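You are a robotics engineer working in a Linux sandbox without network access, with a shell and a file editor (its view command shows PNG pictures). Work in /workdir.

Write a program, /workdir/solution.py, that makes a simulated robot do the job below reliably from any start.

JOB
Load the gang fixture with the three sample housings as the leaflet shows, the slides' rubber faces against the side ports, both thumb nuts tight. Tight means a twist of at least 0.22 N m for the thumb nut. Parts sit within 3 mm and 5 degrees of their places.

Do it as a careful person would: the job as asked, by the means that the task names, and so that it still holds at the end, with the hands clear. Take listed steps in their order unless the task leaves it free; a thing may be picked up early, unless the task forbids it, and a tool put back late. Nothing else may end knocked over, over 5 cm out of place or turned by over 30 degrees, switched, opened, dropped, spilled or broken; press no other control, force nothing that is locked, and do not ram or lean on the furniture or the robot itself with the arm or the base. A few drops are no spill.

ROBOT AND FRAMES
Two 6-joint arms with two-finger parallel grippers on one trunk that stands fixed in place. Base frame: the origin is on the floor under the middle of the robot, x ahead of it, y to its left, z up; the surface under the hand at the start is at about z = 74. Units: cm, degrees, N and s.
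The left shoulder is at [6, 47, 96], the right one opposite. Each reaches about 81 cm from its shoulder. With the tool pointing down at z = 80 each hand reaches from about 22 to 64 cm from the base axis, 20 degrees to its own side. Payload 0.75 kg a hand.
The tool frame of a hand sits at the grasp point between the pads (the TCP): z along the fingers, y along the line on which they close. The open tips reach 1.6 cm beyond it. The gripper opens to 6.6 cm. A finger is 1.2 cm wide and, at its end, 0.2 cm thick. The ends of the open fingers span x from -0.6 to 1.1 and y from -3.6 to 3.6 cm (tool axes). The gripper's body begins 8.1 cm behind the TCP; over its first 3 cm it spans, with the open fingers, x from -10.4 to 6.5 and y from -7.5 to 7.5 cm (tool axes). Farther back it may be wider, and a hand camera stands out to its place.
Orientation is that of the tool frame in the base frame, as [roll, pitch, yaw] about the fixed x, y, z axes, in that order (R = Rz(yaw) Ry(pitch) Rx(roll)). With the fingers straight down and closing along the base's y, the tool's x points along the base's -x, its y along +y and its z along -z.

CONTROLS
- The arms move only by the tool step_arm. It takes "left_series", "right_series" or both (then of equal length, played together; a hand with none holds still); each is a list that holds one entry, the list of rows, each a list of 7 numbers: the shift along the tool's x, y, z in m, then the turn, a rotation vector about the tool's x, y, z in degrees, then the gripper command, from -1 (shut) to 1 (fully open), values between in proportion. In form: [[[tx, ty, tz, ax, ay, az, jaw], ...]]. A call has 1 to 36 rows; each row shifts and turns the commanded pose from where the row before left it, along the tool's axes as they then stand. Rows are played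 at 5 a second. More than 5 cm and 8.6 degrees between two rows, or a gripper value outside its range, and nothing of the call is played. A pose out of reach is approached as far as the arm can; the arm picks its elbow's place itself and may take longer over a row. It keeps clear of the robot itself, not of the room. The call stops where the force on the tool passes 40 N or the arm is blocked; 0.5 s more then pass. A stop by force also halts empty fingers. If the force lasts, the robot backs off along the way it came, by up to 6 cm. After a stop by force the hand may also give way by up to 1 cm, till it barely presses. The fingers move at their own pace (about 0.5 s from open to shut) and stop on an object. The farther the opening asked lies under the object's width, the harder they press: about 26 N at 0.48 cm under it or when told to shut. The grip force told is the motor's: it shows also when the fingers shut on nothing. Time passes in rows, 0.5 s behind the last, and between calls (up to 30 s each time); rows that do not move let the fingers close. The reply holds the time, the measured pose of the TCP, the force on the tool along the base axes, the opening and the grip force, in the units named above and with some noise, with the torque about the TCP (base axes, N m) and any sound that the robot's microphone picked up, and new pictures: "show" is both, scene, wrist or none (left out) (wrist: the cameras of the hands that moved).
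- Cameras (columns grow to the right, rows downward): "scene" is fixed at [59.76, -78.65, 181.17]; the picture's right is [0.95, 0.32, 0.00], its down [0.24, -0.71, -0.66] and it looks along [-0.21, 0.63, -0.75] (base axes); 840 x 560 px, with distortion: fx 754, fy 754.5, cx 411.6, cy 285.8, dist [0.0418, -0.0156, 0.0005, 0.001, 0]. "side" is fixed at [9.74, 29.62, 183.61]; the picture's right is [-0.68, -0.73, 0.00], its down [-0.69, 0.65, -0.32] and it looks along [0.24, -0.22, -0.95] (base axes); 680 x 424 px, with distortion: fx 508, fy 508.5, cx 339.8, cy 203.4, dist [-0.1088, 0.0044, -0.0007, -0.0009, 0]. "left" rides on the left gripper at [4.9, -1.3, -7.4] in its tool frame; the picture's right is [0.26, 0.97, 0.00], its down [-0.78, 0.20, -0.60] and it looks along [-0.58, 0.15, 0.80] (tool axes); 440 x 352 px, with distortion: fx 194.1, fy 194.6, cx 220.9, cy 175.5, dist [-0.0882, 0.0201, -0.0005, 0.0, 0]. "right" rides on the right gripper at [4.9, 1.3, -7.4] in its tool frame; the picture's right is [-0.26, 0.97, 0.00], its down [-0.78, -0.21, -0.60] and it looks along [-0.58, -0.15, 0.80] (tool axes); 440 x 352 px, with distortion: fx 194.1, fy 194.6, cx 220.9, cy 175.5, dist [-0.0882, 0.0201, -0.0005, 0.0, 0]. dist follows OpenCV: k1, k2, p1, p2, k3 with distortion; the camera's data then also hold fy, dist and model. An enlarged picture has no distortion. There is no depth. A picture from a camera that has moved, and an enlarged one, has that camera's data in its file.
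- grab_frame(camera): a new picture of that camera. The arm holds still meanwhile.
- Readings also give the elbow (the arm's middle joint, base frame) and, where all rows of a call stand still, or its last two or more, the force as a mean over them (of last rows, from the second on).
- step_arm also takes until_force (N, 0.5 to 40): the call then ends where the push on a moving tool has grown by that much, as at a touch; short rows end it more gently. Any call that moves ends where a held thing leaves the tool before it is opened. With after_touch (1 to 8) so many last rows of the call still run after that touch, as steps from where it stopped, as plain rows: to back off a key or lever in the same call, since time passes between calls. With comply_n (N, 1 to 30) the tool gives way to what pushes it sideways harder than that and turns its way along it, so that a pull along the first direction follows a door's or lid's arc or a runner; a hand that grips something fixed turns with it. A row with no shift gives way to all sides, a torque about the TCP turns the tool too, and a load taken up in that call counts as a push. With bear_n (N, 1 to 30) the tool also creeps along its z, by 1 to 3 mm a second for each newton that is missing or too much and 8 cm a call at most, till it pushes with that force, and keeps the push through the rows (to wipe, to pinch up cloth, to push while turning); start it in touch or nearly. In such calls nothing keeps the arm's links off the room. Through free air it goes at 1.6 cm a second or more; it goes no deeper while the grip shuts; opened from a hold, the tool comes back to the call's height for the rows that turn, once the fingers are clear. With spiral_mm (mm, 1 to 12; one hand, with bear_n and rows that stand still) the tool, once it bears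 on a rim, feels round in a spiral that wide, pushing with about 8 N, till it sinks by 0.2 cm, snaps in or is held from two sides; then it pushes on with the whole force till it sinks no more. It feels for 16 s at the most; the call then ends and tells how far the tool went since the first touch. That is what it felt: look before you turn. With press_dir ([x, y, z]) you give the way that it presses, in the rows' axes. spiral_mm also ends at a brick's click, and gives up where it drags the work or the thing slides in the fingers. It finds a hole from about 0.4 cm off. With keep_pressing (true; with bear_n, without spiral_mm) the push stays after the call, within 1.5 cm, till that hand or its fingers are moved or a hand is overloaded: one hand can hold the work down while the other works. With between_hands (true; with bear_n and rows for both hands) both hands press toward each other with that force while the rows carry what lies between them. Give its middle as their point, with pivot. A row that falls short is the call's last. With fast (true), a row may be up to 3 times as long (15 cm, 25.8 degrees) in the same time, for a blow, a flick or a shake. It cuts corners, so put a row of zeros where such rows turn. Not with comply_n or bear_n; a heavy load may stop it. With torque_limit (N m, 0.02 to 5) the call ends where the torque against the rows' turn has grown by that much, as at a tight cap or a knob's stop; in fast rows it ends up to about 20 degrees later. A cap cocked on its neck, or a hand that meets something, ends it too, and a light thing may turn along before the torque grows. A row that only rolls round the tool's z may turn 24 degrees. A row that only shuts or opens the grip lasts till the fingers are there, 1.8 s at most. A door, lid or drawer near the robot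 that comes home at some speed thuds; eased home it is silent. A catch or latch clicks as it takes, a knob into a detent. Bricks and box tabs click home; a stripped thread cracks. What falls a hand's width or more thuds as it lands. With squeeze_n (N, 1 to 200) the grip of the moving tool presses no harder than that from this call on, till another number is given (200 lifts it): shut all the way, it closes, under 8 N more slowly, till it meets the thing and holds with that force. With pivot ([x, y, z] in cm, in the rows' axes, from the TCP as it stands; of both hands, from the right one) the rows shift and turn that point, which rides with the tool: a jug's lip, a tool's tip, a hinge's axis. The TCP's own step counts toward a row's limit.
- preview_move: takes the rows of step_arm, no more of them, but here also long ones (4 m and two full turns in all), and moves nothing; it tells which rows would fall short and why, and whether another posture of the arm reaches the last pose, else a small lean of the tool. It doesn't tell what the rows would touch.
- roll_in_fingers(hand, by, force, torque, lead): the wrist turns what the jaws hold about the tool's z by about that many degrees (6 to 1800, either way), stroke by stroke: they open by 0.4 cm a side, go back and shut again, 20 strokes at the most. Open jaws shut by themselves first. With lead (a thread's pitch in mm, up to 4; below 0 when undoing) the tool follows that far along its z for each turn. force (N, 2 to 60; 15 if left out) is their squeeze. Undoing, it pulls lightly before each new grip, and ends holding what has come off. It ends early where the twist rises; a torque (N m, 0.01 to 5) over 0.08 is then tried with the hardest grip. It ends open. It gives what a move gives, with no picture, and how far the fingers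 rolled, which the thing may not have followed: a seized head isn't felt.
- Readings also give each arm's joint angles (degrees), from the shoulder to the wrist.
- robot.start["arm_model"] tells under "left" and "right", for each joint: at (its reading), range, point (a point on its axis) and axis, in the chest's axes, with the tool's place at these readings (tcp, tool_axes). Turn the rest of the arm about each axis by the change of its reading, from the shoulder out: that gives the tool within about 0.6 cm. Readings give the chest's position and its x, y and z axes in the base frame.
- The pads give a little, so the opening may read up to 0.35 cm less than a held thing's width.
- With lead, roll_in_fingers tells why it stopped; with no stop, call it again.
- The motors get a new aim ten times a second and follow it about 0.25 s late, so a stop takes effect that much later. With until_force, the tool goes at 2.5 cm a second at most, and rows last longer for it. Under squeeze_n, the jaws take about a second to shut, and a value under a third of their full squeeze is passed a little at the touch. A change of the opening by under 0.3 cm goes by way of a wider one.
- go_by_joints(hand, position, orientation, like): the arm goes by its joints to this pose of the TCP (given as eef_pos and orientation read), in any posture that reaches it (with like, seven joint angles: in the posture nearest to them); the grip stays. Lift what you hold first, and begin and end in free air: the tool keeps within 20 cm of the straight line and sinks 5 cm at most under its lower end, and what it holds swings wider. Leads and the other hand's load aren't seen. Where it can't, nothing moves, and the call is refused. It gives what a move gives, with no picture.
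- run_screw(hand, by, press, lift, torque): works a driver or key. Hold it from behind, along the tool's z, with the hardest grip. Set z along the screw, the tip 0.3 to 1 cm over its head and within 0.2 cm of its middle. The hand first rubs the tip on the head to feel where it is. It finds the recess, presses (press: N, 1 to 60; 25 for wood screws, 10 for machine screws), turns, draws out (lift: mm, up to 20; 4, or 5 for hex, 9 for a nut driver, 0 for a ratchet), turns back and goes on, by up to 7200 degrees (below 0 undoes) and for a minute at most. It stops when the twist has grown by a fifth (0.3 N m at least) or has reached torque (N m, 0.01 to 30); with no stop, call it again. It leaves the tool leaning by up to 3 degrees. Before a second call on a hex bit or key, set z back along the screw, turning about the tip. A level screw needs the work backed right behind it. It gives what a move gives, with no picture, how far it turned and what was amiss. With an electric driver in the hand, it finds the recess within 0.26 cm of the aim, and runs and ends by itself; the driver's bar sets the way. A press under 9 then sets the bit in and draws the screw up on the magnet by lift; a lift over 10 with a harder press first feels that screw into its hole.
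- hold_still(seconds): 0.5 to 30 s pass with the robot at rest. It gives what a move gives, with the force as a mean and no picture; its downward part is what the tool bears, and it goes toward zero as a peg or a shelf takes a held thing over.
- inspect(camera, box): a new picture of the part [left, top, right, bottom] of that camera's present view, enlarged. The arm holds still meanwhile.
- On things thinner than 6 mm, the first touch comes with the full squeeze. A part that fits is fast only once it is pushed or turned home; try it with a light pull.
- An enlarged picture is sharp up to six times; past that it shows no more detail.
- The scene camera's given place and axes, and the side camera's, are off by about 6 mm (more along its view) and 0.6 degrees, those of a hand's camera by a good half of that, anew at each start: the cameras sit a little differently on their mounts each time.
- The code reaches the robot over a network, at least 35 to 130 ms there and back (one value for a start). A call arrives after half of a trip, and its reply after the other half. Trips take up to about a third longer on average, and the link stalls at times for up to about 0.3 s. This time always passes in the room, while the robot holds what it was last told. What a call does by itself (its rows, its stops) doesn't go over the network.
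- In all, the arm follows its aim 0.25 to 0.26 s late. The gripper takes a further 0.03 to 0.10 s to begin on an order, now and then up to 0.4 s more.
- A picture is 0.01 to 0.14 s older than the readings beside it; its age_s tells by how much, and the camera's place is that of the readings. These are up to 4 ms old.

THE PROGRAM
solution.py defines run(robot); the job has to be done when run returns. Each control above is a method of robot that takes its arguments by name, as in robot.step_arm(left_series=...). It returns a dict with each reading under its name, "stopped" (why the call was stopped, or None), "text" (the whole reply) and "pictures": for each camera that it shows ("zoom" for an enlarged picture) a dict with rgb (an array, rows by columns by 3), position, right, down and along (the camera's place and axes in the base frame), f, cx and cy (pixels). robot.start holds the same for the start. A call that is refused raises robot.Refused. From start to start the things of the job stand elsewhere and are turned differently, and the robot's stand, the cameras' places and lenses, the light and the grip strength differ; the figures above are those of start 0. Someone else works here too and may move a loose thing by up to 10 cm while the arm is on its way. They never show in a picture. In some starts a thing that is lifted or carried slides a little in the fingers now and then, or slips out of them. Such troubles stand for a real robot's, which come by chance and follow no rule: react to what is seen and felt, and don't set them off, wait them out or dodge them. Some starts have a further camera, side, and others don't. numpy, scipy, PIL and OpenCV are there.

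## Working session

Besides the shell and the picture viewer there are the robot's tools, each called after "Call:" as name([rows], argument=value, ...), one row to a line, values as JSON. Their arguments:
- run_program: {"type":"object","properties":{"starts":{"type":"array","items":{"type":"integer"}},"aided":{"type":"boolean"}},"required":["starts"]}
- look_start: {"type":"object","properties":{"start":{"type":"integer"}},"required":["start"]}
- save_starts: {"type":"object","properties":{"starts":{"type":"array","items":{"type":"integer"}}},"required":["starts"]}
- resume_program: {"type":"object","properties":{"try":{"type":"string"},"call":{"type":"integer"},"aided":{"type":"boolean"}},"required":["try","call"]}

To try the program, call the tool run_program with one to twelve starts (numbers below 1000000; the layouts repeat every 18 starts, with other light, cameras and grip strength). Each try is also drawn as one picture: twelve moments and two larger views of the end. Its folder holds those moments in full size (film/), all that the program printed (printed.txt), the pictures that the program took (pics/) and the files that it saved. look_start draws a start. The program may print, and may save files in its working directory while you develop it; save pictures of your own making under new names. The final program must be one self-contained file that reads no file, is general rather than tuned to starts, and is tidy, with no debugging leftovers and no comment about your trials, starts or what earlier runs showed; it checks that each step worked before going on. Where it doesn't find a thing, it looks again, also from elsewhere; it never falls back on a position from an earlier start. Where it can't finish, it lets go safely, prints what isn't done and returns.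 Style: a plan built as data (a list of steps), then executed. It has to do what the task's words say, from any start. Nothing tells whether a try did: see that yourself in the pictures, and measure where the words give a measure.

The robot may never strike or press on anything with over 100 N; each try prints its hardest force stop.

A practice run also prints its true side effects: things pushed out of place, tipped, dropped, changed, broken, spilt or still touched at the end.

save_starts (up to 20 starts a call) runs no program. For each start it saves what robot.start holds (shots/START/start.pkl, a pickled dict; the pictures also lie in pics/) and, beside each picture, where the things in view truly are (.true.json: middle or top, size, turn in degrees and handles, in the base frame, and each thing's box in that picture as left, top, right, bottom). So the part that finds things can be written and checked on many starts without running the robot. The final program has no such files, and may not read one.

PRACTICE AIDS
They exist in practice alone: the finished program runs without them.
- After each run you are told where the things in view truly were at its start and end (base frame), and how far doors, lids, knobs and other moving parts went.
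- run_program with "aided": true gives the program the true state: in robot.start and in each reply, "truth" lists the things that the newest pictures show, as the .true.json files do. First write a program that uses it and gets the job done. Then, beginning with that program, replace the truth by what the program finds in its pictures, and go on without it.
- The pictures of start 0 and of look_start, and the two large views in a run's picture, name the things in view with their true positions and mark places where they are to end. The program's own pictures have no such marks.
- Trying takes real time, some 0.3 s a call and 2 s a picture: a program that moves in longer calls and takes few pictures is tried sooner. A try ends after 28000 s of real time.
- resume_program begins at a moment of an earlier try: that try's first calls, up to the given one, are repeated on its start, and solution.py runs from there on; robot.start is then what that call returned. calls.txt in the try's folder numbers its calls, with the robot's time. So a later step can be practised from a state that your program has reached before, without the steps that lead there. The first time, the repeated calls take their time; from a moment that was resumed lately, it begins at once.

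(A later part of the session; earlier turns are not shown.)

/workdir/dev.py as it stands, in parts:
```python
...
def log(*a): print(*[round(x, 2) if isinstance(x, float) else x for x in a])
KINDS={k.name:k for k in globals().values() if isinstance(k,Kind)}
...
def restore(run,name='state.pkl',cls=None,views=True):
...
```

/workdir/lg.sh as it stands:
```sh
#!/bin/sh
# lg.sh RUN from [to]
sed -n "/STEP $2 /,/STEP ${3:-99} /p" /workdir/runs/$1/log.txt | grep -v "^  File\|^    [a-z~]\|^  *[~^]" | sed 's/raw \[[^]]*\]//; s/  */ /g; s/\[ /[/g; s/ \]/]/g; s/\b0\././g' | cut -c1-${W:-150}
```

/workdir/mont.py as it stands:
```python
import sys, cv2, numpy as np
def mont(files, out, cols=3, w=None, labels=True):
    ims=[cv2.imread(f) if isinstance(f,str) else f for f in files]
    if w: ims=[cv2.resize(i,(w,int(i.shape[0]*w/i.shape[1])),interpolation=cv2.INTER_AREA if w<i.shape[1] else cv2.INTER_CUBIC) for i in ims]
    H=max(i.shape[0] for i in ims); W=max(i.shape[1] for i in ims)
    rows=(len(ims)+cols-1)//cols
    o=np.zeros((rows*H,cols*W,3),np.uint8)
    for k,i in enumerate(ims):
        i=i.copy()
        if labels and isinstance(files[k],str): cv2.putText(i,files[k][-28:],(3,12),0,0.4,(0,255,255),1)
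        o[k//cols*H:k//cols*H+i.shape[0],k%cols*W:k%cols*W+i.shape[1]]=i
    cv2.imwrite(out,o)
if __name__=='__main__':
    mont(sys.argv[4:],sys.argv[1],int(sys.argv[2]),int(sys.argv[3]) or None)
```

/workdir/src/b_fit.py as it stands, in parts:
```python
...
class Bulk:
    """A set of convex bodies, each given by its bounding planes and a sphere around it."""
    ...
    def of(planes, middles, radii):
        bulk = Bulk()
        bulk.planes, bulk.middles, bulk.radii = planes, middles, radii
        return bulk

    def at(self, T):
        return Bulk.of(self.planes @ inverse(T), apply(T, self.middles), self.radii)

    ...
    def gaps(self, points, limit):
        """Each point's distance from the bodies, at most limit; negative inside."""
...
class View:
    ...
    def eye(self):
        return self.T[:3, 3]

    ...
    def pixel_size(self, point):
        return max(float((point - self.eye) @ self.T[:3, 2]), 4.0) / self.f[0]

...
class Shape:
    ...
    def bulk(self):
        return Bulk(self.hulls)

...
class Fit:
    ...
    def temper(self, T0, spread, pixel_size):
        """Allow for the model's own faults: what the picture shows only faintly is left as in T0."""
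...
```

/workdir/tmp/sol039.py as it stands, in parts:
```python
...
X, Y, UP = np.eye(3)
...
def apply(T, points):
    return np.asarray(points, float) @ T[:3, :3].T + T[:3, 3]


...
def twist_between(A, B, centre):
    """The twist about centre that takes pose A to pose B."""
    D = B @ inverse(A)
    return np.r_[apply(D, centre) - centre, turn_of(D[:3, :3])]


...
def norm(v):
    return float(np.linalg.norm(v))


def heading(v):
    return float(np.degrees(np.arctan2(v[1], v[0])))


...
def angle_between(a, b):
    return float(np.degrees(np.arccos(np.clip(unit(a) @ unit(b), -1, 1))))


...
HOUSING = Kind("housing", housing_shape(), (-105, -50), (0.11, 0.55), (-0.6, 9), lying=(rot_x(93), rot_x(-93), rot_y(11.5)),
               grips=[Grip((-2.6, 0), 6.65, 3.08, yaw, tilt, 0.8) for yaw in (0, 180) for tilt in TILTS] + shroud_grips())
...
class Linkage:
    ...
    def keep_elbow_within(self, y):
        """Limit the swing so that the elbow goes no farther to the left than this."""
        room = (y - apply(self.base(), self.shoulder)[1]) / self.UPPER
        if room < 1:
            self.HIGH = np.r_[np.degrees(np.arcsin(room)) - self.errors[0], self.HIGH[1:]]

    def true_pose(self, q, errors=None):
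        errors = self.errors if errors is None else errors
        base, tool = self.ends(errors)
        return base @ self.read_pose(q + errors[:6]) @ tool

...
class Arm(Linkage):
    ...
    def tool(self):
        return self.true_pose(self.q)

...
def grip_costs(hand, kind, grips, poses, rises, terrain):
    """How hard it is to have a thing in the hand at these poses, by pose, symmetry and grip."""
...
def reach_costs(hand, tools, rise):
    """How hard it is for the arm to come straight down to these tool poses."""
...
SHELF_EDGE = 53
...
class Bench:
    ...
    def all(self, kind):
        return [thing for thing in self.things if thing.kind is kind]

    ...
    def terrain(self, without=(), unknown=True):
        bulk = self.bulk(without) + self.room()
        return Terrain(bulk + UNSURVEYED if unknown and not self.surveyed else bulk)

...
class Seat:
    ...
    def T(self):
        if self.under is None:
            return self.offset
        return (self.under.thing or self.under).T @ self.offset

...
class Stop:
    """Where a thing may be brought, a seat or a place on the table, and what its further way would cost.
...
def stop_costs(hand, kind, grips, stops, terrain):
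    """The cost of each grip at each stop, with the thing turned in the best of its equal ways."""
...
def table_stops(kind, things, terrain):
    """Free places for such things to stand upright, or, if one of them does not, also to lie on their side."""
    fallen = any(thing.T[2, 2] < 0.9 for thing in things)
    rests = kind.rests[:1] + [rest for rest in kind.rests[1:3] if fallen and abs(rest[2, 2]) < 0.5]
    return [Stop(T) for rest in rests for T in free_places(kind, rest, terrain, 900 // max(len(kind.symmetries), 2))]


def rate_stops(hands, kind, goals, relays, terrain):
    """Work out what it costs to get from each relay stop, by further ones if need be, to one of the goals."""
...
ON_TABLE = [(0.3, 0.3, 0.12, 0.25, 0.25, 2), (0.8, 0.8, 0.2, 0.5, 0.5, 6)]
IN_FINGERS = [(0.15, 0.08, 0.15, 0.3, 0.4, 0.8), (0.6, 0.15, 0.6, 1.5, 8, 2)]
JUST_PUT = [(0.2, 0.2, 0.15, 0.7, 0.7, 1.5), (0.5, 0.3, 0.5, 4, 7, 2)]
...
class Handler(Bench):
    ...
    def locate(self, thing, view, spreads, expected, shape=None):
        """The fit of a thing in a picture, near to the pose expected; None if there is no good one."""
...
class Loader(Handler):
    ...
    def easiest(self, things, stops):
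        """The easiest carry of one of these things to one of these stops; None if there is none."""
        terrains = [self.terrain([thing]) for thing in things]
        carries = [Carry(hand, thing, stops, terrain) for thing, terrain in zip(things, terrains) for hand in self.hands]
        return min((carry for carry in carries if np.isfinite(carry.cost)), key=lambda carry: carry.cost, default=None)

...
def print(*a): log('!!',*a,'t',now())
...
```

```bash
cd /workdir && cat > t48.py <<'E'
# replay locate() on saved views: t48.py KIND RUN...
from dev import *
import sys,re,dev
kind=KINDS[sys.argv[1]]; V=int(os.environ.get('V',1))
tot=[]
for run in sys.argv[2:]:
    b=restore(run); old={}
    for l in open(f'runs/{run}/log.txt',errors='ignore'):
        m=re.match(r'\s+look (\d+) (\S+) (\d) \[(.*)\] (\S+) (\d+)',l)
        if m and m[2]==kind.name: old.setdefault(int(m[1]),[]).append((float(m[5]),int(m[6])))
    for v in b.views:
        if not hasattr(v,'fitted') or v.fitted[0]!=kind.name: continue
        T0=v.fitted[1]; tool=v.hand.true_pose(v.q); v.blockers=Bulk.of(*v.fitted[3])
        pad=apply(tool,np.array([.3,0,1.1])); held=kind.shape.bulk.at(T0).gaps(pad[None],2)[0]<.5
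        put=not held and T0[2,3]>1.5
        spreads=IN_FINGERS if held else JUST_PUT if put else ON_TABLE
        centre,axes=(pad,np.kron(np.eye(2),tool[:3,:3])) if held else (v.focus,np.eye(6))
        out=[]
        for dv,find in zip(spreads,(partial(fit_shape,tries=100),hunt_shape)):
            sp=axes*np.square(dv)@axes.T; f=find([v],kind.shape,T0,sp,centre); s=f.temper(T0,sp,v.pixel_size(centre))
            out.append((f.share,f.count,twist_between(T0,f.T,centre),s))
            if f.share>.73 and s<10: break
        v.blurred={}
        o=old.get(v.number,[(0,0)]); tot.append((o[0][0],out[0][0]))
        flag=len(out)>1 and out[1][0]>out[0][0]+.07
        if V>1 or V and (flag or out[0][0]<.55): print(run[4:],v.number,'H' if held else 'P' if put else 'T',o[-2:],'->',*[f'{a:.2f} {c} {t.round(1)} {s:.0f} |' for a,c,t,s in out],'***'*int(flag))
tot=np.array(tot); print(len(tot),'old',np.percentile(tot[:,0],[5,25,50]),'new',np.percentile(tot[:,1],[5,25,50]))
E
(python3 t48.py slide 039_start12 039_start10 039_start11 > tmp/a.txt 2>&1 &); python3 t48.py slide 039_start2 039_start1 039_start5 > tmp/b.txt 2>&1; sleep 15; cat tmp/a.txt tmp/b.txt | sed 's/  */ /g; s/\[ /[/g; s/ \]/]/g; s/\b0\././g' | cut -c1-170
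```

```text
start12 28 H [(.54, 84), (.66, 107)] -> .63 51 [. -.1 -. -. -.1 .1] 0 | .95 96 [. .5 -1.1 2.7 -. -.] 4 | ***
start12 33 H [(.24, 39), (.53, 107)] -> .25 30 [. .1 -. . -. .] 1 | .74 72 [-.2 .9 -.6 4.3 3.3 .1] 5 | ***
start12 34 H [(.53, 112), (.58, 100)] -> .58 88 [. -. . .1 -.1 .1] 0 | .71 70 [.2 .1 -.5 -.1 .2 .4] 2 | ***
start12 35 H [(.44, 96), (.47, 99)] -> .54 87 [-. . . . -. .] 0 | .73 75 [.2 .1 -.5 .1 .3 .2] 2 | ***
start12 36 H [(.46, 100), (.52, 114)] -> .56 89 [. .1 . .2 . -.1] 1 | .80 99 [.1 .1 -.7 . .8 -1.9] 3 | ***
start12 37 H [(.36, 72), (.48, 96)] -> .53 82 [-. .1 -. .4 .1 .] 2 | .56 78 [-. .1 -.3 .7 .1 .4] 0 | 
start10 4 H [(.54, 165), (.82, 254)] -> .54 165 [-.1 -.1 . -1.1 -.3 1.6] 8 | .82 252 [-.1 -. .1 -3.6 9.3 1.5] 2 | ***
start10 10 H [(.59, 187), (.83, 259)] -> .59 187 [-.1 -.1 -.1 -1.1 -.3 .8] 6 | .84 261 [-.1 -.1 . -1.7 5.8 1.5] 2 | ***
start10 16 H [(.65, 209), (.85, 261)] -> .65 208 [-.1 -.1 -.1 -.4 . .2] 2 | .84 261 [. -. . -1.1 4.4 1.5] 1 | ***
start10 57 P [(.36, 41), (.54, 50)] -> .21 23 [.1 -.1 . .1 .1 .1] 0 | .57 50 [-1.1 -.7 .2 -3.8 -2.7 .1] 11 | ***
start10 58 P [(.35, 112), (.41, 130)] -> .31 85 [-.1 .3 .1 -1. -. -.3] 6 | .46 137 [-.2 .3 -.2 -1.1 .8 -1.1] 2 | ***
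start10 138 P [(.5, 63), (.65, 76)] -> .52 49 [-.3 .1 -.2 -.1 -.4 .] 4 | .68 54 [-.2 .1 -.7 .2 2. .6] 2 | ***
start10 139 P [(.53, 62), (.59, 68)] -> .54 50 [-.1 .1 -.1 -. .1 .1] 1 | .64 59 [-.2 .1 -.4 . 2.6 -.2] 1 | ***
start10 140 T [(.3, 102), (.56, 160)] -> .35 93 [-.3 -.2 . .1 . 1.5] 2 | .64 126 [-.2 -.7 -.1 .9 -. -2.9] 5 | ***
start11 39 H [(.71, 215), (.78, 285)] -> .71 215 [.2 -. -. -.4 -.1 .3] 3 | .78 285 [.1 . -. -.5 -.7 1.5] 1 | ***
start11 49 H [(.66, 196), (.77, 246)] -> .66 196 [-. -. . .7 -.1 -.5] 2 | .77 246 [. -. -.1 .8 7.8 .9] 2 | ***
start11 51 T [(.04, 11), (.11, 29)] -> .04 12 [-. . -. . . .2] 0 | .11 27 [-.8 -1.2 . .1 -. 1.2] 3 | 
start11 55 H [(.47, 192), (.7, 274)] -> .55 171 [.1 -.1 -.2 .1 .4 -.2] 4 | .90 261 [-.1 .1 -.6 2.5 3. .1] 2 | ***
start11 66 H [(.65, 200), (.74, 227)] -> .65 200 [.1 . -.1 .4 -.1 -.3] 1 | .74 227 [.4 -. -.1 .5 2.4 -1.4] 2 | ***
start11 79 H [(.7, 227), (.78, 251)] -> .69 221 [-.3 -. . -.8 .2 .7] 6 | .78 245 [-.1 -.1 . -.4 2.5 .7] 0 | ***
100 old [.36 .64 .71] new [.51 .72 .78]
start2 40 P [(.62, 87), (.78, 117)] -> .67 83 [-. . . .1 .2 -1.] 1 | .82 106 [.2 . . -.1 -3. .5] 0 | ***
start2 47 H [(.54, 170), (.83, 285)] -> .54 167 [-.1 . . -1.2 .3 .9] 5 | .84 281 [. -. .1 -3.3 -7.5 -2.2] 5 | ***
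start2 50 H [(.76, 261), (.78, 270)] -> .61 207 [-.2 .1 .1 .2 .6 -.] 5 | .79 266 [-. . -. .7 2.5 -.3] 0 | ***
start2 56 H [(.52, 186), (.76, 251)] -> .54 185 [-.2 . .1 .4 .3 -.4] 3 | .77 250 [.1 -. -. 1.1 3.3 -.1] 0 | ***
start2 59 H [(.72, 224), (.83, 243)] -> .72 224 [-.1 -. . .5 .6 -.3] 4 | .83 244 [.1 -. -. .4 2.6 -.3] 0 | ***
start2 63 H [(.69, 209), (.82, 251)] -> .69 211 [-. -. -. .5 .3 -.4] 2 | .82 248 [.1 . -. .1 2.6 -.] 0 | ***
start2 68 H [(.7, 215), (.84, 240)] -> .70 215 [-.1 -.1 .1 .4 .2 -.2] 2 | .84 240 [.2 . -.1 -.4 3.4 .1] 1 | ***
start2 72 H [(.61, 177), (.71, 206)] -> .61 177 [. . -.1 1. .1 -.7] 3 | .72 207 [.1 . -. .2 3.8 .2] 0 | ***
start2 75 H [(.68, 208), (.8, 241)] -> .69 209 [-.1 -. -. .9 .3 -.5] 4 | .80 241 [. . -. .1 3.9 .3] 0 | ***
start2 81 H [(.66, 202), (.81, 211)] -> .66 202 [-.1 -. . .6 .2 -.3] 1 | .81 211 [.2 . -. -.3 4. .2] 1 | ***
start2 121 P [(.65, 86), (.76, 121)] -> .72 83 [. . -. .2 -.2 -.2] 0 | .80 110 [.3 -.1 .5 -1.9 -3.3 1.1] 2 | ***
start2 122 P [(.59, 89), (.92, 150)] -> .65 79 [.1 . . .1 -.4 .2] 1 | .98 130 [.3 -. .1 -.3 -3.1 .7] 1 | ***
start2 123 P [(.4, 156), (.41, 161)] -> .59 174 [-.1 -. -. .4 .8 -2.] 4 | .83 262 [-.2 .2 -.3 3.3 4.1 -.9] 2 | ***
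start2 145 H [(.54, 232), (.63, 280)] -> .55 231 [. .1 .1 .3 -. .1] 2 | .64 279 [. . .5 .4 .1 .2] 1 | ***
start2 151 H [(.48, 229), (.67, 287)] -> .54 236 [-.3 . -. . 1.1 -.4] 11 | .68 285 [-. . -. .3 3.1 -.1] 0 | ***
start2 159 H [(.44, 191), (.63, 251)] -> .44 187 [-.2 .2 . .2 . -.3] 3 | .64 250 [-.1 . -.3 2.1 2.2 -.2] 1 | ***
start2 175 H [(.46, 180), (.64, 255)] -> .47 179 [. -. -.1 .2 .1 -.2] 1 | .64 253 [. -. .3 -.1 -1.1 -.] 0 | ***
start1 50 H [(.67, 201), (.77, 230)] -> .67 201 [.1 -.2 -.1 .7 -. -.4] 7 | .77 230 [.4 -.2 -.1 .9 2.7 -1.3] 2 | ***
start1 63 H [(.63, 203), (.75, 249)] -> .65 203 [.2 . -. .2 -.3 -.2] 3 | .77 247 [. -. .1 .8 -2.3 -.3] 0 | ***
start1 131 H [(.79, 422), (.92, 489)] -> .86 421 [.2 .1 -.1 -1. . 1.2] 11 | .99 486 [.3 -. -.1 -4.9 -4.3 1.8] 3 | ***
start1 133 T [(.04, 25), (.05, 35)] -> .04 25 [-.2 .1 . -. -. .6] 1 | .06 34 [-.5 -. . -. -.2 .8] 0 | 
start5 7 H [(.69, 204), (.77, 230)] -> .69 204 [. -.1 -.1 .4 -.4 .1] 3 | .77 230 [-. -.1 -.1 .6 -.9 -1.1] 1 | ***
start5 8 H [(.57, 168), (.78, 232)] -> .57 168 [. -. -.3 .1 -.2 -.2] 3 | .80 232 [. . -.6 -.2 -.4 .6] 1 | ***
128 old [.51 .63 .71] new [.56 .68 .76]
```

```bash
cd /workdir && W=170 ./lg.sh 039_start7 7 | grep -v "short\|trim\|fixture\|insert\|candidate" | head -64
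```

```text
STEP 7 load middle housing t 124.0 cpu 29.03 MB 142
 carry left housing [5.55 30.07 .] to middle housing [-1.5 . 2.2] sweep None tilt 30 yaw 90 w 3.08 cost 4.06 t 74.7
 look 13 housing 0 [. .08 -.08 .08 .03 .42] .71 483 .71
 look 13 housing 1 [.01 .08 -.09 .15 .03 .41] .71 478 .3
 line up [-.1 .13 -.08]
 width 3.11 3.08 [-.15 .1 -.03]
 TRUTH housing centre [2.1 22.6 2.9] believed [5.58 30.15 5.1] foot -.2 yaw 141.0 tilt 90
 TRUTH housing centre [3.7 40.8 5.2] believed [5.58 30.15 5.1] foot .0 yaw 160.0 tilt 0
 TRUTH housing centre [-1.5 -8.9 7.4] believed [5.58 30.15 5.1] foot 2.2 yaw 180.0 tilt 0
!! load: the left arm was stopped: stopped in row 9 (left hand): the held thing left the tool; the commanded pose is now the measured one t 145.6
!! a housing has left the fingers t 146.8
 search housing 8 [.89, .84, .22, .88, .88] [-.61 -.79 -.05 5.28 26.89 3.]
 search housing 14 [.89] [-.64 -.76 -.05 5.23 26.71 2.86]
 TRUTH housing centre [2.1 22.6 2.9] believed [1.9 22.75 2.59] foot -.2 yaw 141.0 tilt 90
 TRUTH housing centre [3.7 40.8 5.2] believed [1.9 22.75 2.59] foot .0 yaw 160.0 tilt 0
 TRUTH housing centre [-1.5 -8.9 7.4] believed [1.9 22.75 2.59] foot 2.2 yaw 180.0 tilt 0
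 carry left housing [3.86 40.83 .] to middle housing [-1.5 . 2.2] sweep None tilt 30 yaw 90 w 3.08 cost 4.87 t 179.6
 look 20 housing 0 [-.07 .07 -.09 .01 .13 .4] .74 466 .96
 line up [.04 -.17 -.05]
 width 3.15 3.08 [.02 -.17 -.02]
 TRUTH housing centre [-3.6 35. 2.5] believed [3.81 40.89 5.09] foot -.3 yaw -170.0 tilt 93
 TRUTH housing centre [2.2 22.4 2.9] believed [3.81 40.89 5.09] foot -.2 yaw 148.0 tilt 90
 TRUTH housing centre [-1.5 -8.9 7.4] believed [3.81 40.89 5.09] foot 2.2 yaw 180.0 tilt 0
!! load: the left arm was stopped: stopped in row 8 (left hand): the held thing left the tool; the commanded pose is now the measured one t 212.9
!! a housing has left the fingers t 214.1
 search housing 8 [.93] [.17 -.98 -.05 -4.49 40.33 3.21]
 TRUTH housing centre [-3.6 35. 2.5] believed [-3.62 35.23 2.94] foot -.3 yaw -170.0 tilt 93
 TRUTH housing centre [2.2 22.4 2.9] believed [-3.62 35.23 2.94] foot -.2 yaw 148.0 tilt 90
 TRUTH housing centre [-1.5 -8.9 7.4] believed [-3.62 35.23 2.94] foot 2.2 yaw 180.0 tilt 0
!! load: a housing cannot be gripped where it seems to be t 224.7
 search housing 8 [.79, .81, .89, .88, .9] [-.52 -.85 -.03 4.87 26.88 3.07]
 search housing 14 [.88] [-.54 -.84 -.05 4.9 26.82 2.94]
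 TRUTH housing centre [2.2 22.4 2.9] believed [2.1 22.47 2.67] foot -.2 yaw 148.0 tilt 90
 TRUTH housing centre [-3.6 35. 2.5] believed [2.1 22.47 2.67] foot -.3 yaw -170.0 tilt 93
 TRUTH housing centre [-1.5 -8.9 7.4] believed [2.1 22.47 2.67] foot 2.2 yaw 180.0 tilt 0
!! load: a housing cannot be gripped where it seems to be t 279.4
 search housing 8 [.82, .74, .86, .78, .72] [-.51 -.85 -.14 4.78 26.89 3.21]
 search housing 14 [.84, .83, .43, .34, .87, .86, .87] [-.52 -.84 -.11 4.79 26.95 3.7]
 TRUTH housing centre [2.2 22.4 2.9] believed [2.09 22.57 3.12] foot -.2 yaw 148.0 tilt 90
 TRUTH housing centre [-3.6 35. 2.5] believed [2.09 22.57 3.12] foot -.3 yaw -170.0 tilt 93
 TRUTH housing centre [-1.5 -8.9 7.4] believed [2.09 22.57 3.12] foot 2.2 yaw 180.0 tilt 0
!! load: a housing cannot be gripped where it seems to be t 342.9
 search housing 8 [.9] [-.54 -.84 -.05 4.88 26.89 3.03]
 TRUTH housing centre [2.2 22.4 2.9] believed [2.11 22.51 2.75] foot -.2 yaw 148.0 tilt 90
 TRUTH housing centre [-3.6 35. 2.5] believed [2.11 22.51 2.75] foot -.3 yaw -170.0 tilt 93
 TRUTH housing centre [-1.5 -8.9 7.4] believed [2.11 22.51 2.75] foot 2.2 yaw 180.0 tilt 0
!! load: a housing cannot be gripped where it seems to be t 387.2
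 search housing 8 [.95] [-.52 -.85 -.05 4.53 26.78 2.72]
 TRUTH housing centre [2.2 22.4 2.9] believed [1.88 22.35 2.45] foot -.2 yaw 148.0 tilt 90
 TRUTH housing centre [-3.6 35. 2.5] believed [1.88 22.35 2.45] foot -.3 yaw -170.0 tilt 93
 TRUTH housing centre [-1.5 -8.9 7.4] believed [1.88 22.35 2.45] foot 2.2 yaw 180.0 tilt 0
!! load: a housing cannot be gripped where it seems to be t 398.6
 search housing 8 [.75, .7, .74, .79, .71] [-.58 -.81 -.09 7.11 30.28 2.78]
 search housing 14 [.85] [-.55 -.83 -.05 4.79 26.96 2.99]
 TRUTH housing centre [2.2 22.4 2.9] believed [1.96 22.63 2.71] foot -.2 yaw 148.0 tilt 90
 TRUTH housing centre [-3.6 35. 2.5] believed [1.96 22.63 2.71] foot -.3 yaw -170.0 tilt 93
 TRUTH housing centre [-1.5 -8.9 7.4] believed [1.96 22.63 2.71] foot 2.2 yaw 180.0 tilt 0
!! load: a housing cannot be gripped where it seems to be t 454.4
FAILED
```

View /workdir/runs/039_start7/film.png

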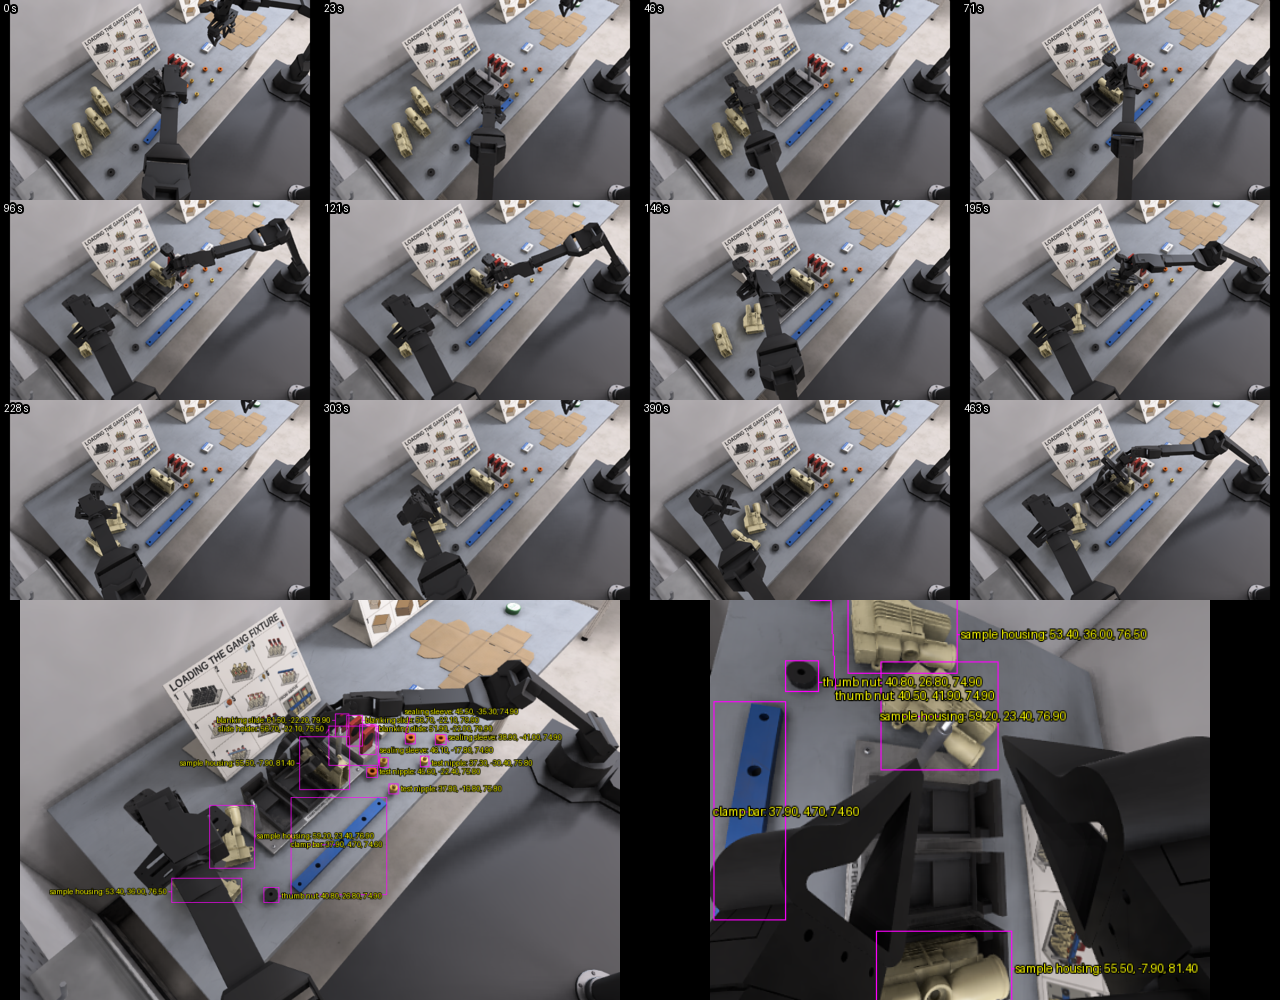

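```bash
cd /workdir && cat > t49.py <<'E'
from dev import *
import sys
def loaded(run,name='state.pkl'):
    b=restore(run,name,cls=Loader,views=False); b.surveyed=True
    for h in b.hands: h.keep_elbow_within(SHELF_EDGE-5.5); h.q=h.rest.copy()
    for t in b.things:
        t.seat=None
        for s in b.seats.values():
            if s.kind is t.kind and not s.thing and norm(s.T[:3,3]-t.T[:3,3])<.3: t.seat,s.thing=s,t
    return b
def why(b,t):
    k=t.kind; terr=b.terrain([t]); print(k.name,t.T[:3,3],'z',t.T[:3,2],'x',t.T[:3,0])
    for h in b.hands:
        tools=(t.T@k.symmetries[:,None]@np.array([g.T for g in k.grips])); up=tools[...,2,2]<-.45
        r=np.full(up.shape,np.inf); r[up]=reach_costs(h,tools[up],np.full((up.sum(),1),.7)); c=grip_costs(h,k,k.grips,[t.T],[.7],terr)[0]
        print('  ',h.side,'upright',up.sum(),'reach',np.isfinite(r).sum(),'free',np.isfinite(c).sum(),[(g,round(angle_between(tools[s,g,:3,2],-UP)),round(c[s,g],1)) for s,g in zip(*np.nonzero(np.isfinite(c)))][:8])
if __name__=='__main__':
    b=loaded(sys.argv[1]); k=KINDS[sys.argv[2]]
    for t in b.all(k):
        if not t.seat: why(b,t)
E
python3 t49.py 039_start7 housing; python3 t49.py 039_start5 nipple;  python3 t49.py 039_start10 slide; python3 - <<'E'
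from dev import *
for i,g in enumerate(HOUSING.grips):
    if g.loose: print(i,g.width,g.T[:3,2].round(2),g.T[:3,0].round(2),g.cost)
E
```

```text
housing [ 4.79 26.96  2.99] z [-0.55 -0.83 -0.05] x [ 0.83 -0.55  0.  ]
   left upright 14 reach 14 free 3 [(np.int64(31), 48, np.float64(6.1)), (np.int64(37), 55, np.float64(7.7)), (np.int64(38), 48, np.float64(6.6))]
   right upright 14 reach 0 free 0 []
housing [-4.49 40.33  3.21] z [ 0.17 -0.98 -0.05] x [0.99 0.17 0.  ]
   left upright 14 reach 12 free 8 [(np.int64(32), 41, np.float64(5.0)), (np.int64(33), 33, np.float64(3.2)), (np.int64(34), 20, np.float64(1.7)), (np.int64(35), 3, np.float64(2.2)), (np.int64(39), 41, np.float64(5.7)), (np.int64(40), 33, np.float64(4.4)), (np.int64(41), 20, np.float64(2.9)), (np.int64(42), 3, np.float64(2.8))]
   right upright 14 reach 0 free 0 []
nipple [ 14.19 -17.54   1.1 ] z [-0.9  -0.44  0.  ] x [-0. -0. -1.]
   left upright 366 reach 0 free 0 []
   right upright 366 reach 162 free 0 []
slide [ 9.73 20.6   0.6 ] z [ 0.66 -0.75  0.  ] x [-0.  0.  1.]
   left upright 104 reach 10 free 0 []
   right upright 104 reach 0 free 0 []
29 2.75 [ 0.   -0.5  -0.87] [-0.    0.87 -0.5 ] 2
30 2.75 [ 0.   -0.62 -0.79] [-0.    0.79 -0.62] 2
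31 2.75 [ 0.   -0.71 -0.71] [-0.    0.71 -0.71] 2
32 2.75 [ 0.   -0.79 -0.62] [-0.    0.62 -0.79] 2
33 2.75 [ 0.   -0.87 -0.5 ] [-0.    0.5  -0.87] 2
34 2.75 [ 0.   -0.96 -0.29] [-0.    0.29 -0.96] 2
35 2.75 [ 0. -1.  0.] [ 0. -0. -1.] 4
36 2.75 [-0.   -0.5  -0.87] [-0.   -0.87  0.5 ] 2
37 2.75 [-0.   -0.62 -0.79] [-0.   -0.79  0.62] 2
38 2.75 [-0.   -0.71 -0.71] [-0.   -0.71  0.71] 2
39 2.75 [-0.   -0.79 -0.62] [-0.   -0.62  0.79] 2
40 2.75 [-0.   -0.87 -0.5 ] [-0.   -0.5   0.87] 2
41 2.75 [-0.   -0.96 -0.29] [-0.   -0.29  0.96] 2
42 2.75 [-0. -1. -0.] [-0. -0.  1.] 4
43 3.7 [-0.    0.5  -0.87] [-0.    0.87  0.5 ] 2
44 3.7 [-0.    0.62 -0.79] [-0.    0.79  0.62] 2
45 3.7 [-0.    0.71 -0.71] [-0.    0.71  0.71] 2
46 3.7 [-0.    0.79 -0.62] [-0.    0.62  0.79] 2
47 3.7 [-0.    0.87 -0.5 ] [-0.    0.5   0.87] 2
48 3.7 [-0.    0.96 -0.29] [-0.    0.29  0.96] 2
49 3.7 [-0.  1. -0.] [-0.  0.  1.] 4
50 3.7 [ 0.    0.5  -0.87] [-0.   -0.87 -0.5 ] 2
51 3.7 [ 0.    0.62 -0.79] [-0.   -0.79 -0.62] 2
52 3.7 [ 0.    0.71 -0.71] [-0.   -0.71 -0.71] 2
53 3.7 [ 0.    0.79 -0.62] [-0.   -0.62 -0.79] 2
54 3.7 [ 0.    0.87 -0.5 ] [-0.   -0.5  -0.87] 2
55 3.7 [ 0.    0.96 -0.29] [-0.   -0.29 -0.96] 2
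56 3.7 [0. 1. 0.] [ 0.  0. -1.] 4
```

```bash
cd /workdir && cat > t50.py <<'E'
from t49 import *
b=loaded('039_start7'); things=[t for t in b.all(HOUSING) if not t.seat]
seat=b.seats['middle housing']; goals=[Stop(seat.T,seat)]
for th in (things,things[:1],things[1:]):
    t0=time.time()
    terr=b.terrain(th if len(th)==1 else ())
    ts=table_stops(HOUSING,th,terr); up=[s for s in ts if s.T[2,2]>.9]
    print('stops',len(ts),'upright',len(up))
    spare=[Stop(o.T,o) for o in b.seats.values() if o.kind is HOUSING and o is not seat and not o.thing]
    r=rate_stops(b.hands,HOUSING,goals,spare+ts,terr); print('rated',len(r),sum(s.T[2,2]>.9 for s in r),[(s.T[:2,3].round(),round(heading(s.T[:,0])),round(s.onward)) for s in r[:12]])
    c=b.easiest(th,r); print(c and (c.cost,c.target[:3,3],c.target[2,2]),time.time()-t0)
    if up:
        C=stop_costs(b.hands[0],HOUSING,HOUSING.grips,up,terr); print('feasible per grip',np.isfinite(C).sum(0))
E
python3 t50.py
```

```text
stops 7 upright 5
rated 5 5 [(array([-2.,  0.]), 0, 0), (array([-2.,  9.]), 0, 10), (array([11., 40.]), -90, 30), (array([ 8., 40.]), -75, 18), (array([10., 37.]), -90, 19)]
None 1.1442346572875977
feasible per grip [0 0 0 1 1 1 1 1 1 1 0 0 0 0 0 0 0 0 0 1 2 2 1 1 1 0 0 0 0 1 1 0 0 1 0 0 1 1 0 0 0 0 0 1 1 0 1 0 0 0 3 3 0 1 1 0 0]
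stops 59 upright 36
rated 47 37 [(array([-2.,  0.]), 0, 0), (array([-2.,  9.]), 0, 10), (array([ 2., 25.]), -15, 10), (array([10., 31.]), -135, 20), (array([ 4., 26.]), 165, 18), (array([ 2., 24.]), 180, 18), (array([ 0., 23.]), 0, 10), (array([ 4., 24.]), 180, 18), (array([ 7., 24.]), 180, 19), (array([ 8., 27.]), 15, 10), (array([10., 31.]), -90, 12), (array([11., 27.]), 15, 10)]
(np.float64(20.374437428809465), array([10.98, 24.5 ,  0.  ]), np.float64(1.0)) 0.33626699447631836
feasible per grip [ 8 10 11 12 11 11 12 12 13 14 14 14 12 11 11 11 11 12 15 16 14 12 11 11 11 10 12 12 10 17 17 13 13 15  0  0 17 17 13 13  2  0  0 14 12  6  6  3  0  0 17 15  6  6  7  0
  0]
stops 127 upright 53
rated 106 54 [(array([-2.,  0.]), 0, 0), (array([-2.,  9.]), 0, 10), (array([ 8., 35.]), -15, 10), (array([-13.,  33.]), 15, 11), (array([ 4., 35.]), 180, 17), (array([-16.,  35.]), 180, 10), (array([10., 30.]), 120, 19), (array([-3., 39.]), 45, 10), (array([-15.,  32.]), -15, 16), (array([-5., 40.]), 180, 11), (array([ 1., 40.]), 180, 17), (array([-5., 39.]), 120, 10)]
(np.float64(19.57915802853167), array([-15.98,  35.  ,   0.  ]), np.float64(1.0)) 0.6446599960327148
feasible per grip [25 27 32 41 43 44 37 37 33 32 27 23 21 20 20 20 19 19 23 28 33 33 35 38 41 42 39 32 26 33 25 20 15 16  0  0 27 23 15 11  7  0  0 28 20 16 13  9  0  0 31 26 19 16 15  0
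  0]
```

```bash
cd /workdir && W=170 ./lg.sh 039_start3 15 | grep -v "short\|trim\|fixture\|insert\|candidate" | head -14; echo; W=170 ./lg.sh 039_start1 19 | grep -v "short\|trim\|fixture\|candidate" | head -120 | cut -c1-130
```

```text
STEP 15 load left nipple t 694.1 cpu 116.33 MB 204
 carry right nipple [-5.07 -43.96 .] to None [-22. -4. .] sweep None tilt 0 yaw 90 w 2.2 cost 7.34 t 694.1
 look 56 nipple 0 [.07 -.04 -.07 . -.02 -.] .92 272 .39
 line up [.01 .05 -.15]
 width 2.03 2.2 [.06 .05 -.07]
 look 57 nipple 0 [.02 -.02 -.06 .07 -.05 -.] .88 164 .35
 line up [.04 .12 -.08]
 set down [.01 .09 -.08]
 look 58 nipple 0 [.11 .12 -.03 .02 -. -.] .91 257 .36
 TRUTH nipple centre [-21.8 -3.8 1.8] believed [-21.89 -3.88 1.82] foot .0 yaw -148.0 tilt 0
 carry left nipple [-21.89 -3.88 -.03] to left nipple [-.97 9. 9.94] sweep None tilt 10 yaw 90 w 2.2 cost 1.1 t 659.3
 look 59 nipple 0 [.14 .08 .04 -.02 -.02 -.] .89 258 .38
 line up [.02 -.14 .37]
 line up [.09 -.05 .07]

STEP 19 load right nut t 1185.9 cpu 430.04 MB 215
 carry left nut [-15.67 26.98 .] to None [-20.5 -1. .] sweep None tilt 0 yaw 90 w 3.28 cost 12.77 t 1185.9
 look 101 nut 0 [-.07 -.07 -.15 .01 .02 .] .67 198 1.64
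 look 101 nut 1 [-.06 -.07 -.2 .06 -.02 .05] .71 207 1.0
 line up [-.16 .17 -.13]
 line up [.17 -.11 -.07]
 width 3.19 3.28 [.12 -.04 -.06]
 look 102 nut 0 [-.12 -.19 .03 -.02 -. -.04] .77 185 6.53
 line up [-.12 -.14 .12]
 set down [-.1 -.16 .01]
 look 103 nut 0 [.17 .02 -.04 . -. .] .76 223 .44
 TRUTH nut centre [-20.3 -1. .9] believed [-20.33 -.98 .86] foot .0 yaw -149.0 tilt 0
 carry right nut [-20.33 -.98 -.04] to right nut [-1.03 -15.5 14.48] sweep None tilt 5 yaw 90 w 3.28 cost 6.23 t 1150.7
 look 104 nut 0 [.17 .07 . -. .01 .] .03 10 .38
 look 104 nut 1 [-.58 1.08 -.01 .01 -.01 -.] .11 30 2.35
 TRUTH nut centre [-17.2 6.4 .9] believed [-20.33 -.98 .86] foot .0 yaw -148.0 tilt 0
 TRUTH nut centre [-10.9 34.9 .9] believed [-20.33 -.98 .86] foot .0 yaw -27.0 tilt 0
!! load: a nut is not where it was t 1228.5
 search nut 8 [1.07] [. . 1. -17.09 6.59 .]
 TRUTH nut centre [-17.2 6.4 .9] believed [-17.09 6.59 .9] foot .0 yaw -148.0 tilt 0
 TRUTH nut centre [-10.9 34.9 .9] believed [-17.09 6.59 .9] foot .0 yaw -27.0 tilt 0
 carry left nut [-17.09 6.59 .] to None [-20.5 -1. .] sweep None tilt 10 yaw 90 w 3.28 cost 12.68 t 1243.9
 look 107 nut 0 [-.14 -.15 -.12 .02 .01 .] .75 217 1.55
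 look 107 nut 0 [-.01 -.25 .15 -.02 -.03 .] .55 188 2.3
 look 107 nut 1 [-.02 -.25 .17 -.06 -.06 .02] .56 190 .87
 line up [.01 -.18 .12]
 width 3.17 3.28 [-.04 -.12 .12]
 look 108 nut 0 [-.09 -.19 .1 -.1 -.07 -.03] .76 189 5.76
 line up [-.15 .18 .17]
 set down [-.07 .04 -.1]
 look 109 nut 0 [.05 -.13 -.01 . -.01 .] .76 220 .23
 TRUTH nut centre [-20.4 -1.2 .9] believed [-20.45 -1.13 .89] foot .0 yaw -164.0 tilt 0
 carry right nut [-20.45 -1.13 -.01] to right nut [-1.03 -15.5 14.48] sweep None tilt 5 yaw 90 w 3.28 cost 6.2 t 1237.8
 look 110 nut 0 [.03 .01 -.22 -.01 .01 -.] .71 206 3.23
 look 110 nut 1 [.04 .03 -.26 .04 -.03 .01] .77 225 1.74
 line up [.17 .2 .32]
 line up [.08 .11 .12]
 width 3.2 3.28 [.12 .08 .14]
 look 111 nut 0 [-.05 -.05 .05 .01 -.07 .01] .78 200 .44
 line up [.21 -.07 .09]
 line up [-.08 -.02 .03]
 insert .9 [.04 -.06 .02] [15.3, 9.9, 2.0]
 stroke 160.1 .44 [-1.14 -15.64 16.2] .14 3.2 None
 thread .6 [-.01 .02 .21] .5
 line up [.19 -.05 .33]
 line up [-. .05 -.1]
 stroke 328.7 1.36 [-1.09 -15.56 16.42] .09 3.21 None
 line up [.1 .16 .96]
 line up [.18 .09 .64]
 line up [-.09 -.11 .21]
 stroke 328.7 2.27 [-1.02 -15.46 16.06] .12 3.19 None
 line up [-.08 -.05 .03]
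 stroke 329.2 3.19 [-1.07 -15.5 16.25] .11 3.22 None
 line up [.26 .15 .62]
 line up [.24 .11 -.15]
 line up [.06 .04 .86]
 line up [-.06 -.01 .18]
 stroke 328.9 4.1 [-1.06 -15.52 16.15] .12 3.2 None
 stroke 329.3 5.01 [-1.16 -15.55 16.71] .12 3.19 None
 TRUTH nut centre [-1. -15.5 14.8] believed [-1.03 -15.5 15.38] foot 13.9 yaw 154.0 tilt 0
STEP 20 load left nut t 1413.1 cpu 450.89 MB 215
 carry left nut [-10.72 34.93 .] to left nut [-1.03 15.5 14.48] sweep None tilt 0 yaw 90 w 3.28 cost 1.69 t 1274.8
 look 113 nut 0 [-.09 -.12 -.19 . .02 .] .66 211 2.77
 look 113 nut 1 [-.07 -.12 -.25 .02 -.07 .] .73 232 1.62
 line up [.12 -.01 .01]
 width 3.18 3.28 [.02 -.06 .02]
 look 114 nut 0 [.06 -.16 .07 .02 -.03 -.01] .83 208 4.43
 line up [.31 -.1 .4]
 line up [.38 -.22 .47]
 line up [.22 -.14 .49]
 line up [.02 -.03 .03]
 insert .9 [-.26 .05 -.22] [14.6, -9.9, 1.9]
 insert .9 [-.13 .03 .06] [8.2, -4.5, 4.4]
 stroke 196.5 .55 [-.88 15.36 17.03] .11 3.18 None
 thread .6 [-.18 -.04 -.46] 1.3
 stroke 206.1 .57 [-.52 15.04 16.67] .13 3.18 None
 thread 1.1 [-.58 .3 -.09] 6.6
 line up [.13 .01 .43]
 line up [-.04 -.01 .44]
 line up [.35 -.25 .88]
 line up [.23 -.14 .78]
 line up [.16 -.11 .67]
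 line up [.02 -.03 .11]
 TRUTH nut centre [9. 26.9 1.7] believed [-1.03 15.5 15.38] foot -.5 yaw -104.0 tilt 58
 TRUTH nut centre [-1. -15.5 14.8] believed [-1.03 15.5 15.38] foot 13.9 yaw 154.0 tilt 0
!! load: a nut is not on its stud t 1496.2
 search nut 8 [.24, .65, .57] [-.01 1. . -2.59 12.11 3.05]
 search nut 14 [1.1] [. . 1. 9.3 29.01 .]
 TRUTH nut centre [9.3 29. .9] believed [9.3 29.01 .9] foot .0 yaw 173.0 tilt 0
 TRUTH nut centre [-1. -15.5 14.8] believed [9.3 29.01 .9] foot 13.9 yaw 154.0 tilt 0
 carry left nut [9.3 29.01 .] to None [-2.5 26. .] sweep None tilt 20 yaw 90 w 3.28 cost 9.41 t 1524.8
 look 122 nut 0 [.11 -.19 -.17 . .03 -.] .73 216 2.61
 look 122 nut 1 [.15 -.19 -.22 -.02 -.02 -.01] .76 225 1.25
 look 122 nut 0 [.31 -.22 .15 . -.02 -.] .54 189 3.08
 look 122 nut 1 [.3 -.22 .16 .01 -.04 -.01] .54 189 .88
 line up [.13 .01 -.01]
 width 3.19 3.28 [.2 -.01 .03]
 look 123 nut 0 [-.14 -.11 -.04 -.11 -.08 -.05] .91 240 5.01
 line up [.14 -.02 -.07]
 set down [.08 .07 .08]
 look 124 nut 0 [-.2 .04 -.13 .01 .01 -.] .73 208 1.55
 look 124 nut 1 [-.19 .02 -.16 -.07 -.03 -.] .77 218 .7
 TRUTH nut centre [-2.6 26.1 .9] believed [-2.7 26.04 .77] foot .0 yaw 129.0 tilt 0
 carry left nut [-2.7 26.04 -.13] to left nut [-1.03 15.5 14.48] sweep None tilt 0 yaw 90 w 3.28 cost 1.66 t 1566.5
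 look 125 nut 0 [.11 -.07 -.06 .01 -. .] .77 230 .43
 line up [.1 -.13 .04]
 width 3.25 3.28 [.08 -.12 .04]
 look 126 nut 0 [.01 -.16 .07 .02 -.05 -.04] .8 206 4.14
 line up [-.03 -.02 -.11]
 insert .9 [.05 -.02 -.1] [14.9, -8.4, 2.1]
 stroke 196.4 .55 [-.82 15.59 16.43] .11 3.22 None
 thread .6 [-.18 -.32 .11] -8.3
 line up [.32 -.11 .54]
 line up [. . .15]
 stroke 329.6 1.46 [-.89 15.57 16.09] .12 3.22 None
 line up [.23 -.14 .31]
 line up [-.04 -. -.98]
 line up [.13 -.06 1.41]
 line up [.02 -.05 .13]
 stroke 329.3 2.38 [-.94 15.59 16.36] .13 3.21 None
```

```bash
cd /workdir && W=150 ./lg.sh 039_start1 20 | grep -v "fixture\|candidate" | tail -n +68 | head -70; W=170 ./lg.sh 039_start3 15 | grep -v "short\|trim\|fixture\|insert\|candidate" | tail -n +15 | head -8; grep -n -B3 -A3 "^5[0-9][0-9] 75[5-9]" runs/039_start3/calls.txt | head
```

```text
 short .98 .7
 line up [-.04 -. -.98]
 line up [.13 -.06 1.41]
 line up [.02 -.05 .13]
 stroke 329.3 2.38 [-.94 15.59 16.36] .13 3.21 None
 short .85 .9
 line up [-.12 .09 -.04]
 stroke 329.6 3.29 [-.78 15.56 16.25] .13 3.19 None
 line up [.01 .02 .06]
 stroke 329.9 4.21 [-1.01 15.61 16.24] .13 3.2 None
 line up [.04 -.06 .08]
 stroke 329.9 5.12 [-.99 15.61 16.15] .13 3.2 None
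 TRUTH nut centre [-1. 15.5 14.8] believed [-1.03 15.5 15.38] foot 13.9 yaw 120.0 tilt 0
STEP 21 tighten left nut t 1697.4 cpu 476.85 MB 223
 line up [.13 -.05 .26]
 line up [.11 -.05 .19]
 stroke 109.9 5.43 [-.62 15.6 16.11] .12 3.2 None
 stroke 329.4 6.34 [-1.04 15.61 16.39] .16 3.24 None
!! tighten: a nut is not on its stud t 1749.6
 search nut 8 [.91] [.01 -1. . 6.45 19.78 1.65]
 TRUTH nut centre [-1. 15.5 14.7] believed [6.47 18.88 1.65] foot 13.7 yaw 43.0 tilt 0
 TRUTH nut centre [-1. -15.5 14.8] believed [6.47 18.88 1.65] foot 13.9 yaw 154.0 tilt 0
 carry left slide [6.65 9. 2.2] to None [4.17 21.1 .7] sweep [5.7 . .] tilt 42 yaw -110 w 4.5 cost 22.39 t 1759.5
 look 130 slide 0 [.06 .27 -.07 -.11 .01 -1.08] .68 385 1.66
 look 130 slide 1 [.06 .26 -.09 -.23 .08 -1.08] .69 389 .59
 line up [-.05 -.12 .09]
 width 4.43 4.5 [.03 -.01 .09]
 look 131 slide 0 [.16 .06 -.08 -1. .01 1.2] .79 422 10.36
 look 131 slide 1 [.22 .02 -.16 -4.74 -4.38 1.83] .92 489 3.04
 TRUTH slide centre [4.3 20.9 12.4] believed [4.92 20.77 12.2] foot 7.1 yaw -108.0 tilt 1
 TRUTH slide centre [6.6 . 7.5] believed [4.92 20.77 12.2] foot 2.2 yaw -90.0 tilt 0
 TRUTH slide centre [6.6 -9. 7.5] believed [4.92 20.77 12.2] foot 2.2 yaw -90.0 tilt 0
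!! tighten: the slide has slid in the fingers t 1808.8
 carry left slide [5.39 20.35 6.94] to None [-20.5 27.5 .] sweep None tilt 36 yaw -112 w 4.5 cost 19.15 t 1811.8
 look 132 slide 0 [-. -.01 -.05 .01 .05 -.02] .9 480 .15
 line up [-.33 .04 -.12]
 set down [-.06 .03 .09]
 look 133 slide 0 [-.25 .05 . -. -. .64] .04 25 .82
 look 133 slide 1 [-.45 -.01 .01 -.03 -.2 .82] .05 35 .51
 TRUTH slide centre [6.6 . 7.5] believed [-20.5 27.5 5.3] foot 2.2 yaw -90.0 tilt 0
 TRUTH slide centre [6.6 -9. 7.5] believed [-20.5 27.5 5.3] foot 2.2 yaw -90.0 tilt 0
 TRUTH slide centre [-67.5 37.2 -71.8] believed [-20.5 27.5 5.3] foot -74.0 yaw -156.0 tilt 90
!! tighten: a slide is not where it was t 1835.2
 search slide 8 [.0, .07] [-.13 -. .99 -20.31 27.33 .64]
 search slide 14 [.0, .0, .05] [-.17 .01 .99 -20.29 27.38 -.15]
 search slide 28 [.0, .0, .05] [-.18 -. .98 -20.15 27.46 -.05]
 search slide 99 [.0, .0, .0, .0, .05] [-.18 -. .98 -20.15 27.46 -.05]
 TRUTH slide centre [6.6 . 7.5] believed [-20.5 27.5 5.3] foot 2.2 yaw -90.0 tilt 0
 TRUTH slide centre [6.6 -9. 7.5] believed [-20.5 27.5 5.3] foot 2.2 yaw -90.0 tilt 0
 TRUTH slide centre [-67.5 37.2 -71.8] believed [-20.5 27.5 5.3] foot -74.0 yaw -156.0 tilt 90
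!! tighten: a slide is not to be found t 1956.4
 search slide 8 [.0, .0] [-.09 .02 1. -20.12 27.4 .01]
 search slide 14 [.0, .0, .06] [-.14 .01 .99 -19.9 27.67 .14]
 search slide 28 [.0, .0, .06] [-.14 .01 .99 -19.9 27.67 .14]
 search slide 99 [.0, .0, .0, .0, .06] [-.14 .01 .99 -19.9 27.67 .14]
 TRUTH slide centre [6.6 . 7.5] believed [-20.5 27.5 5.3] foot 2.2 yaw -90.0 tilt 0
 TRUTH slide centre [6.6 -9. 7.5] believed [-20.5 27.5 5.3] foot 2.2 yaw -90.0 tilt 0
 TRUTH slide centre [-67.5 37.2 -71.8] believed [-20.5 27.5 5.3] foot -74.0 yaw -156.0 tilt 90
!! tighten: a slide is not to be found t 2105.6
 search slide 8 [.0, .08] [-.19 .19 .96 -20.21 26.52 .43]
 search slide 14 [.0, .0, .07] [-.12 .12 .99 -20.31 27.07 .04]
 search slide 28 [.0, .0, .07] [-.12 .12 .99 -20.31 27.07 .04]
 search slide 99 [.0, .0, .0, .0, .07] [-.12 .12 .99 -20.31 27.07 .04]
 TRUTH slide centre [6.6 . 7.5] believed [-20.5 27.5 5.3] foot 2.2 yaw -90.0 tilt 0
 TRUTH slide centre [6.6 -9. 7.5] believed [-20.5 27.5 5.3] foot 2.2 yaw -90.0 tilt 0
 TRUTH slide centre [-67.5 37.2 -71.8] believed [-20.5 27.5 5.3] foot -74.0 yaw -156.0 tilt 90
!! tighten: a slide is not to be found t 2245.0
 search slide 8 [.0, .03] [-.08 .02 1. -20.18 27.4 .01]
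 search slide 14 [.0, .0, .02] [-. .02 1. -20.34 27.36 -.08]
 search slide 28 [.0, .0, .02] [-. .02 1. -20.34 27.36 -.08]
 width 2.06 2.2 [.22 -.2 .18]
 TRUTH nipple centre [8.1 -23.9 1.8] believed [-21.75 -3.8 1.86] foot .0 yaw -76.0 tilt 0
 TRUTH nipple centre [10.4 -39. 1.8] believed [-21.75 -3.8 1.86] foot .0 yaw 66.0 tilt 0
 TRUTH nipple centre [-46.7 -16.8 -68.3] believed [-21.75 -3.8 1.86] foot -69.9 yaw 10.0 tilt 98
!! load: the left arm was stopped: stopped in row 7 (left hand): the held thing left the tool; the commanded pose is now the measured one t 757.2
!! a nipple has left the fingers t 758.5
 search nipple 8 [.0, .0, .7] [-.05 .05 1. -13.51 -.42 14.01]
 search nipple 14 [.0, .0, .29] [-.05 .1 .99 -12.7 -.33 14.75]
```

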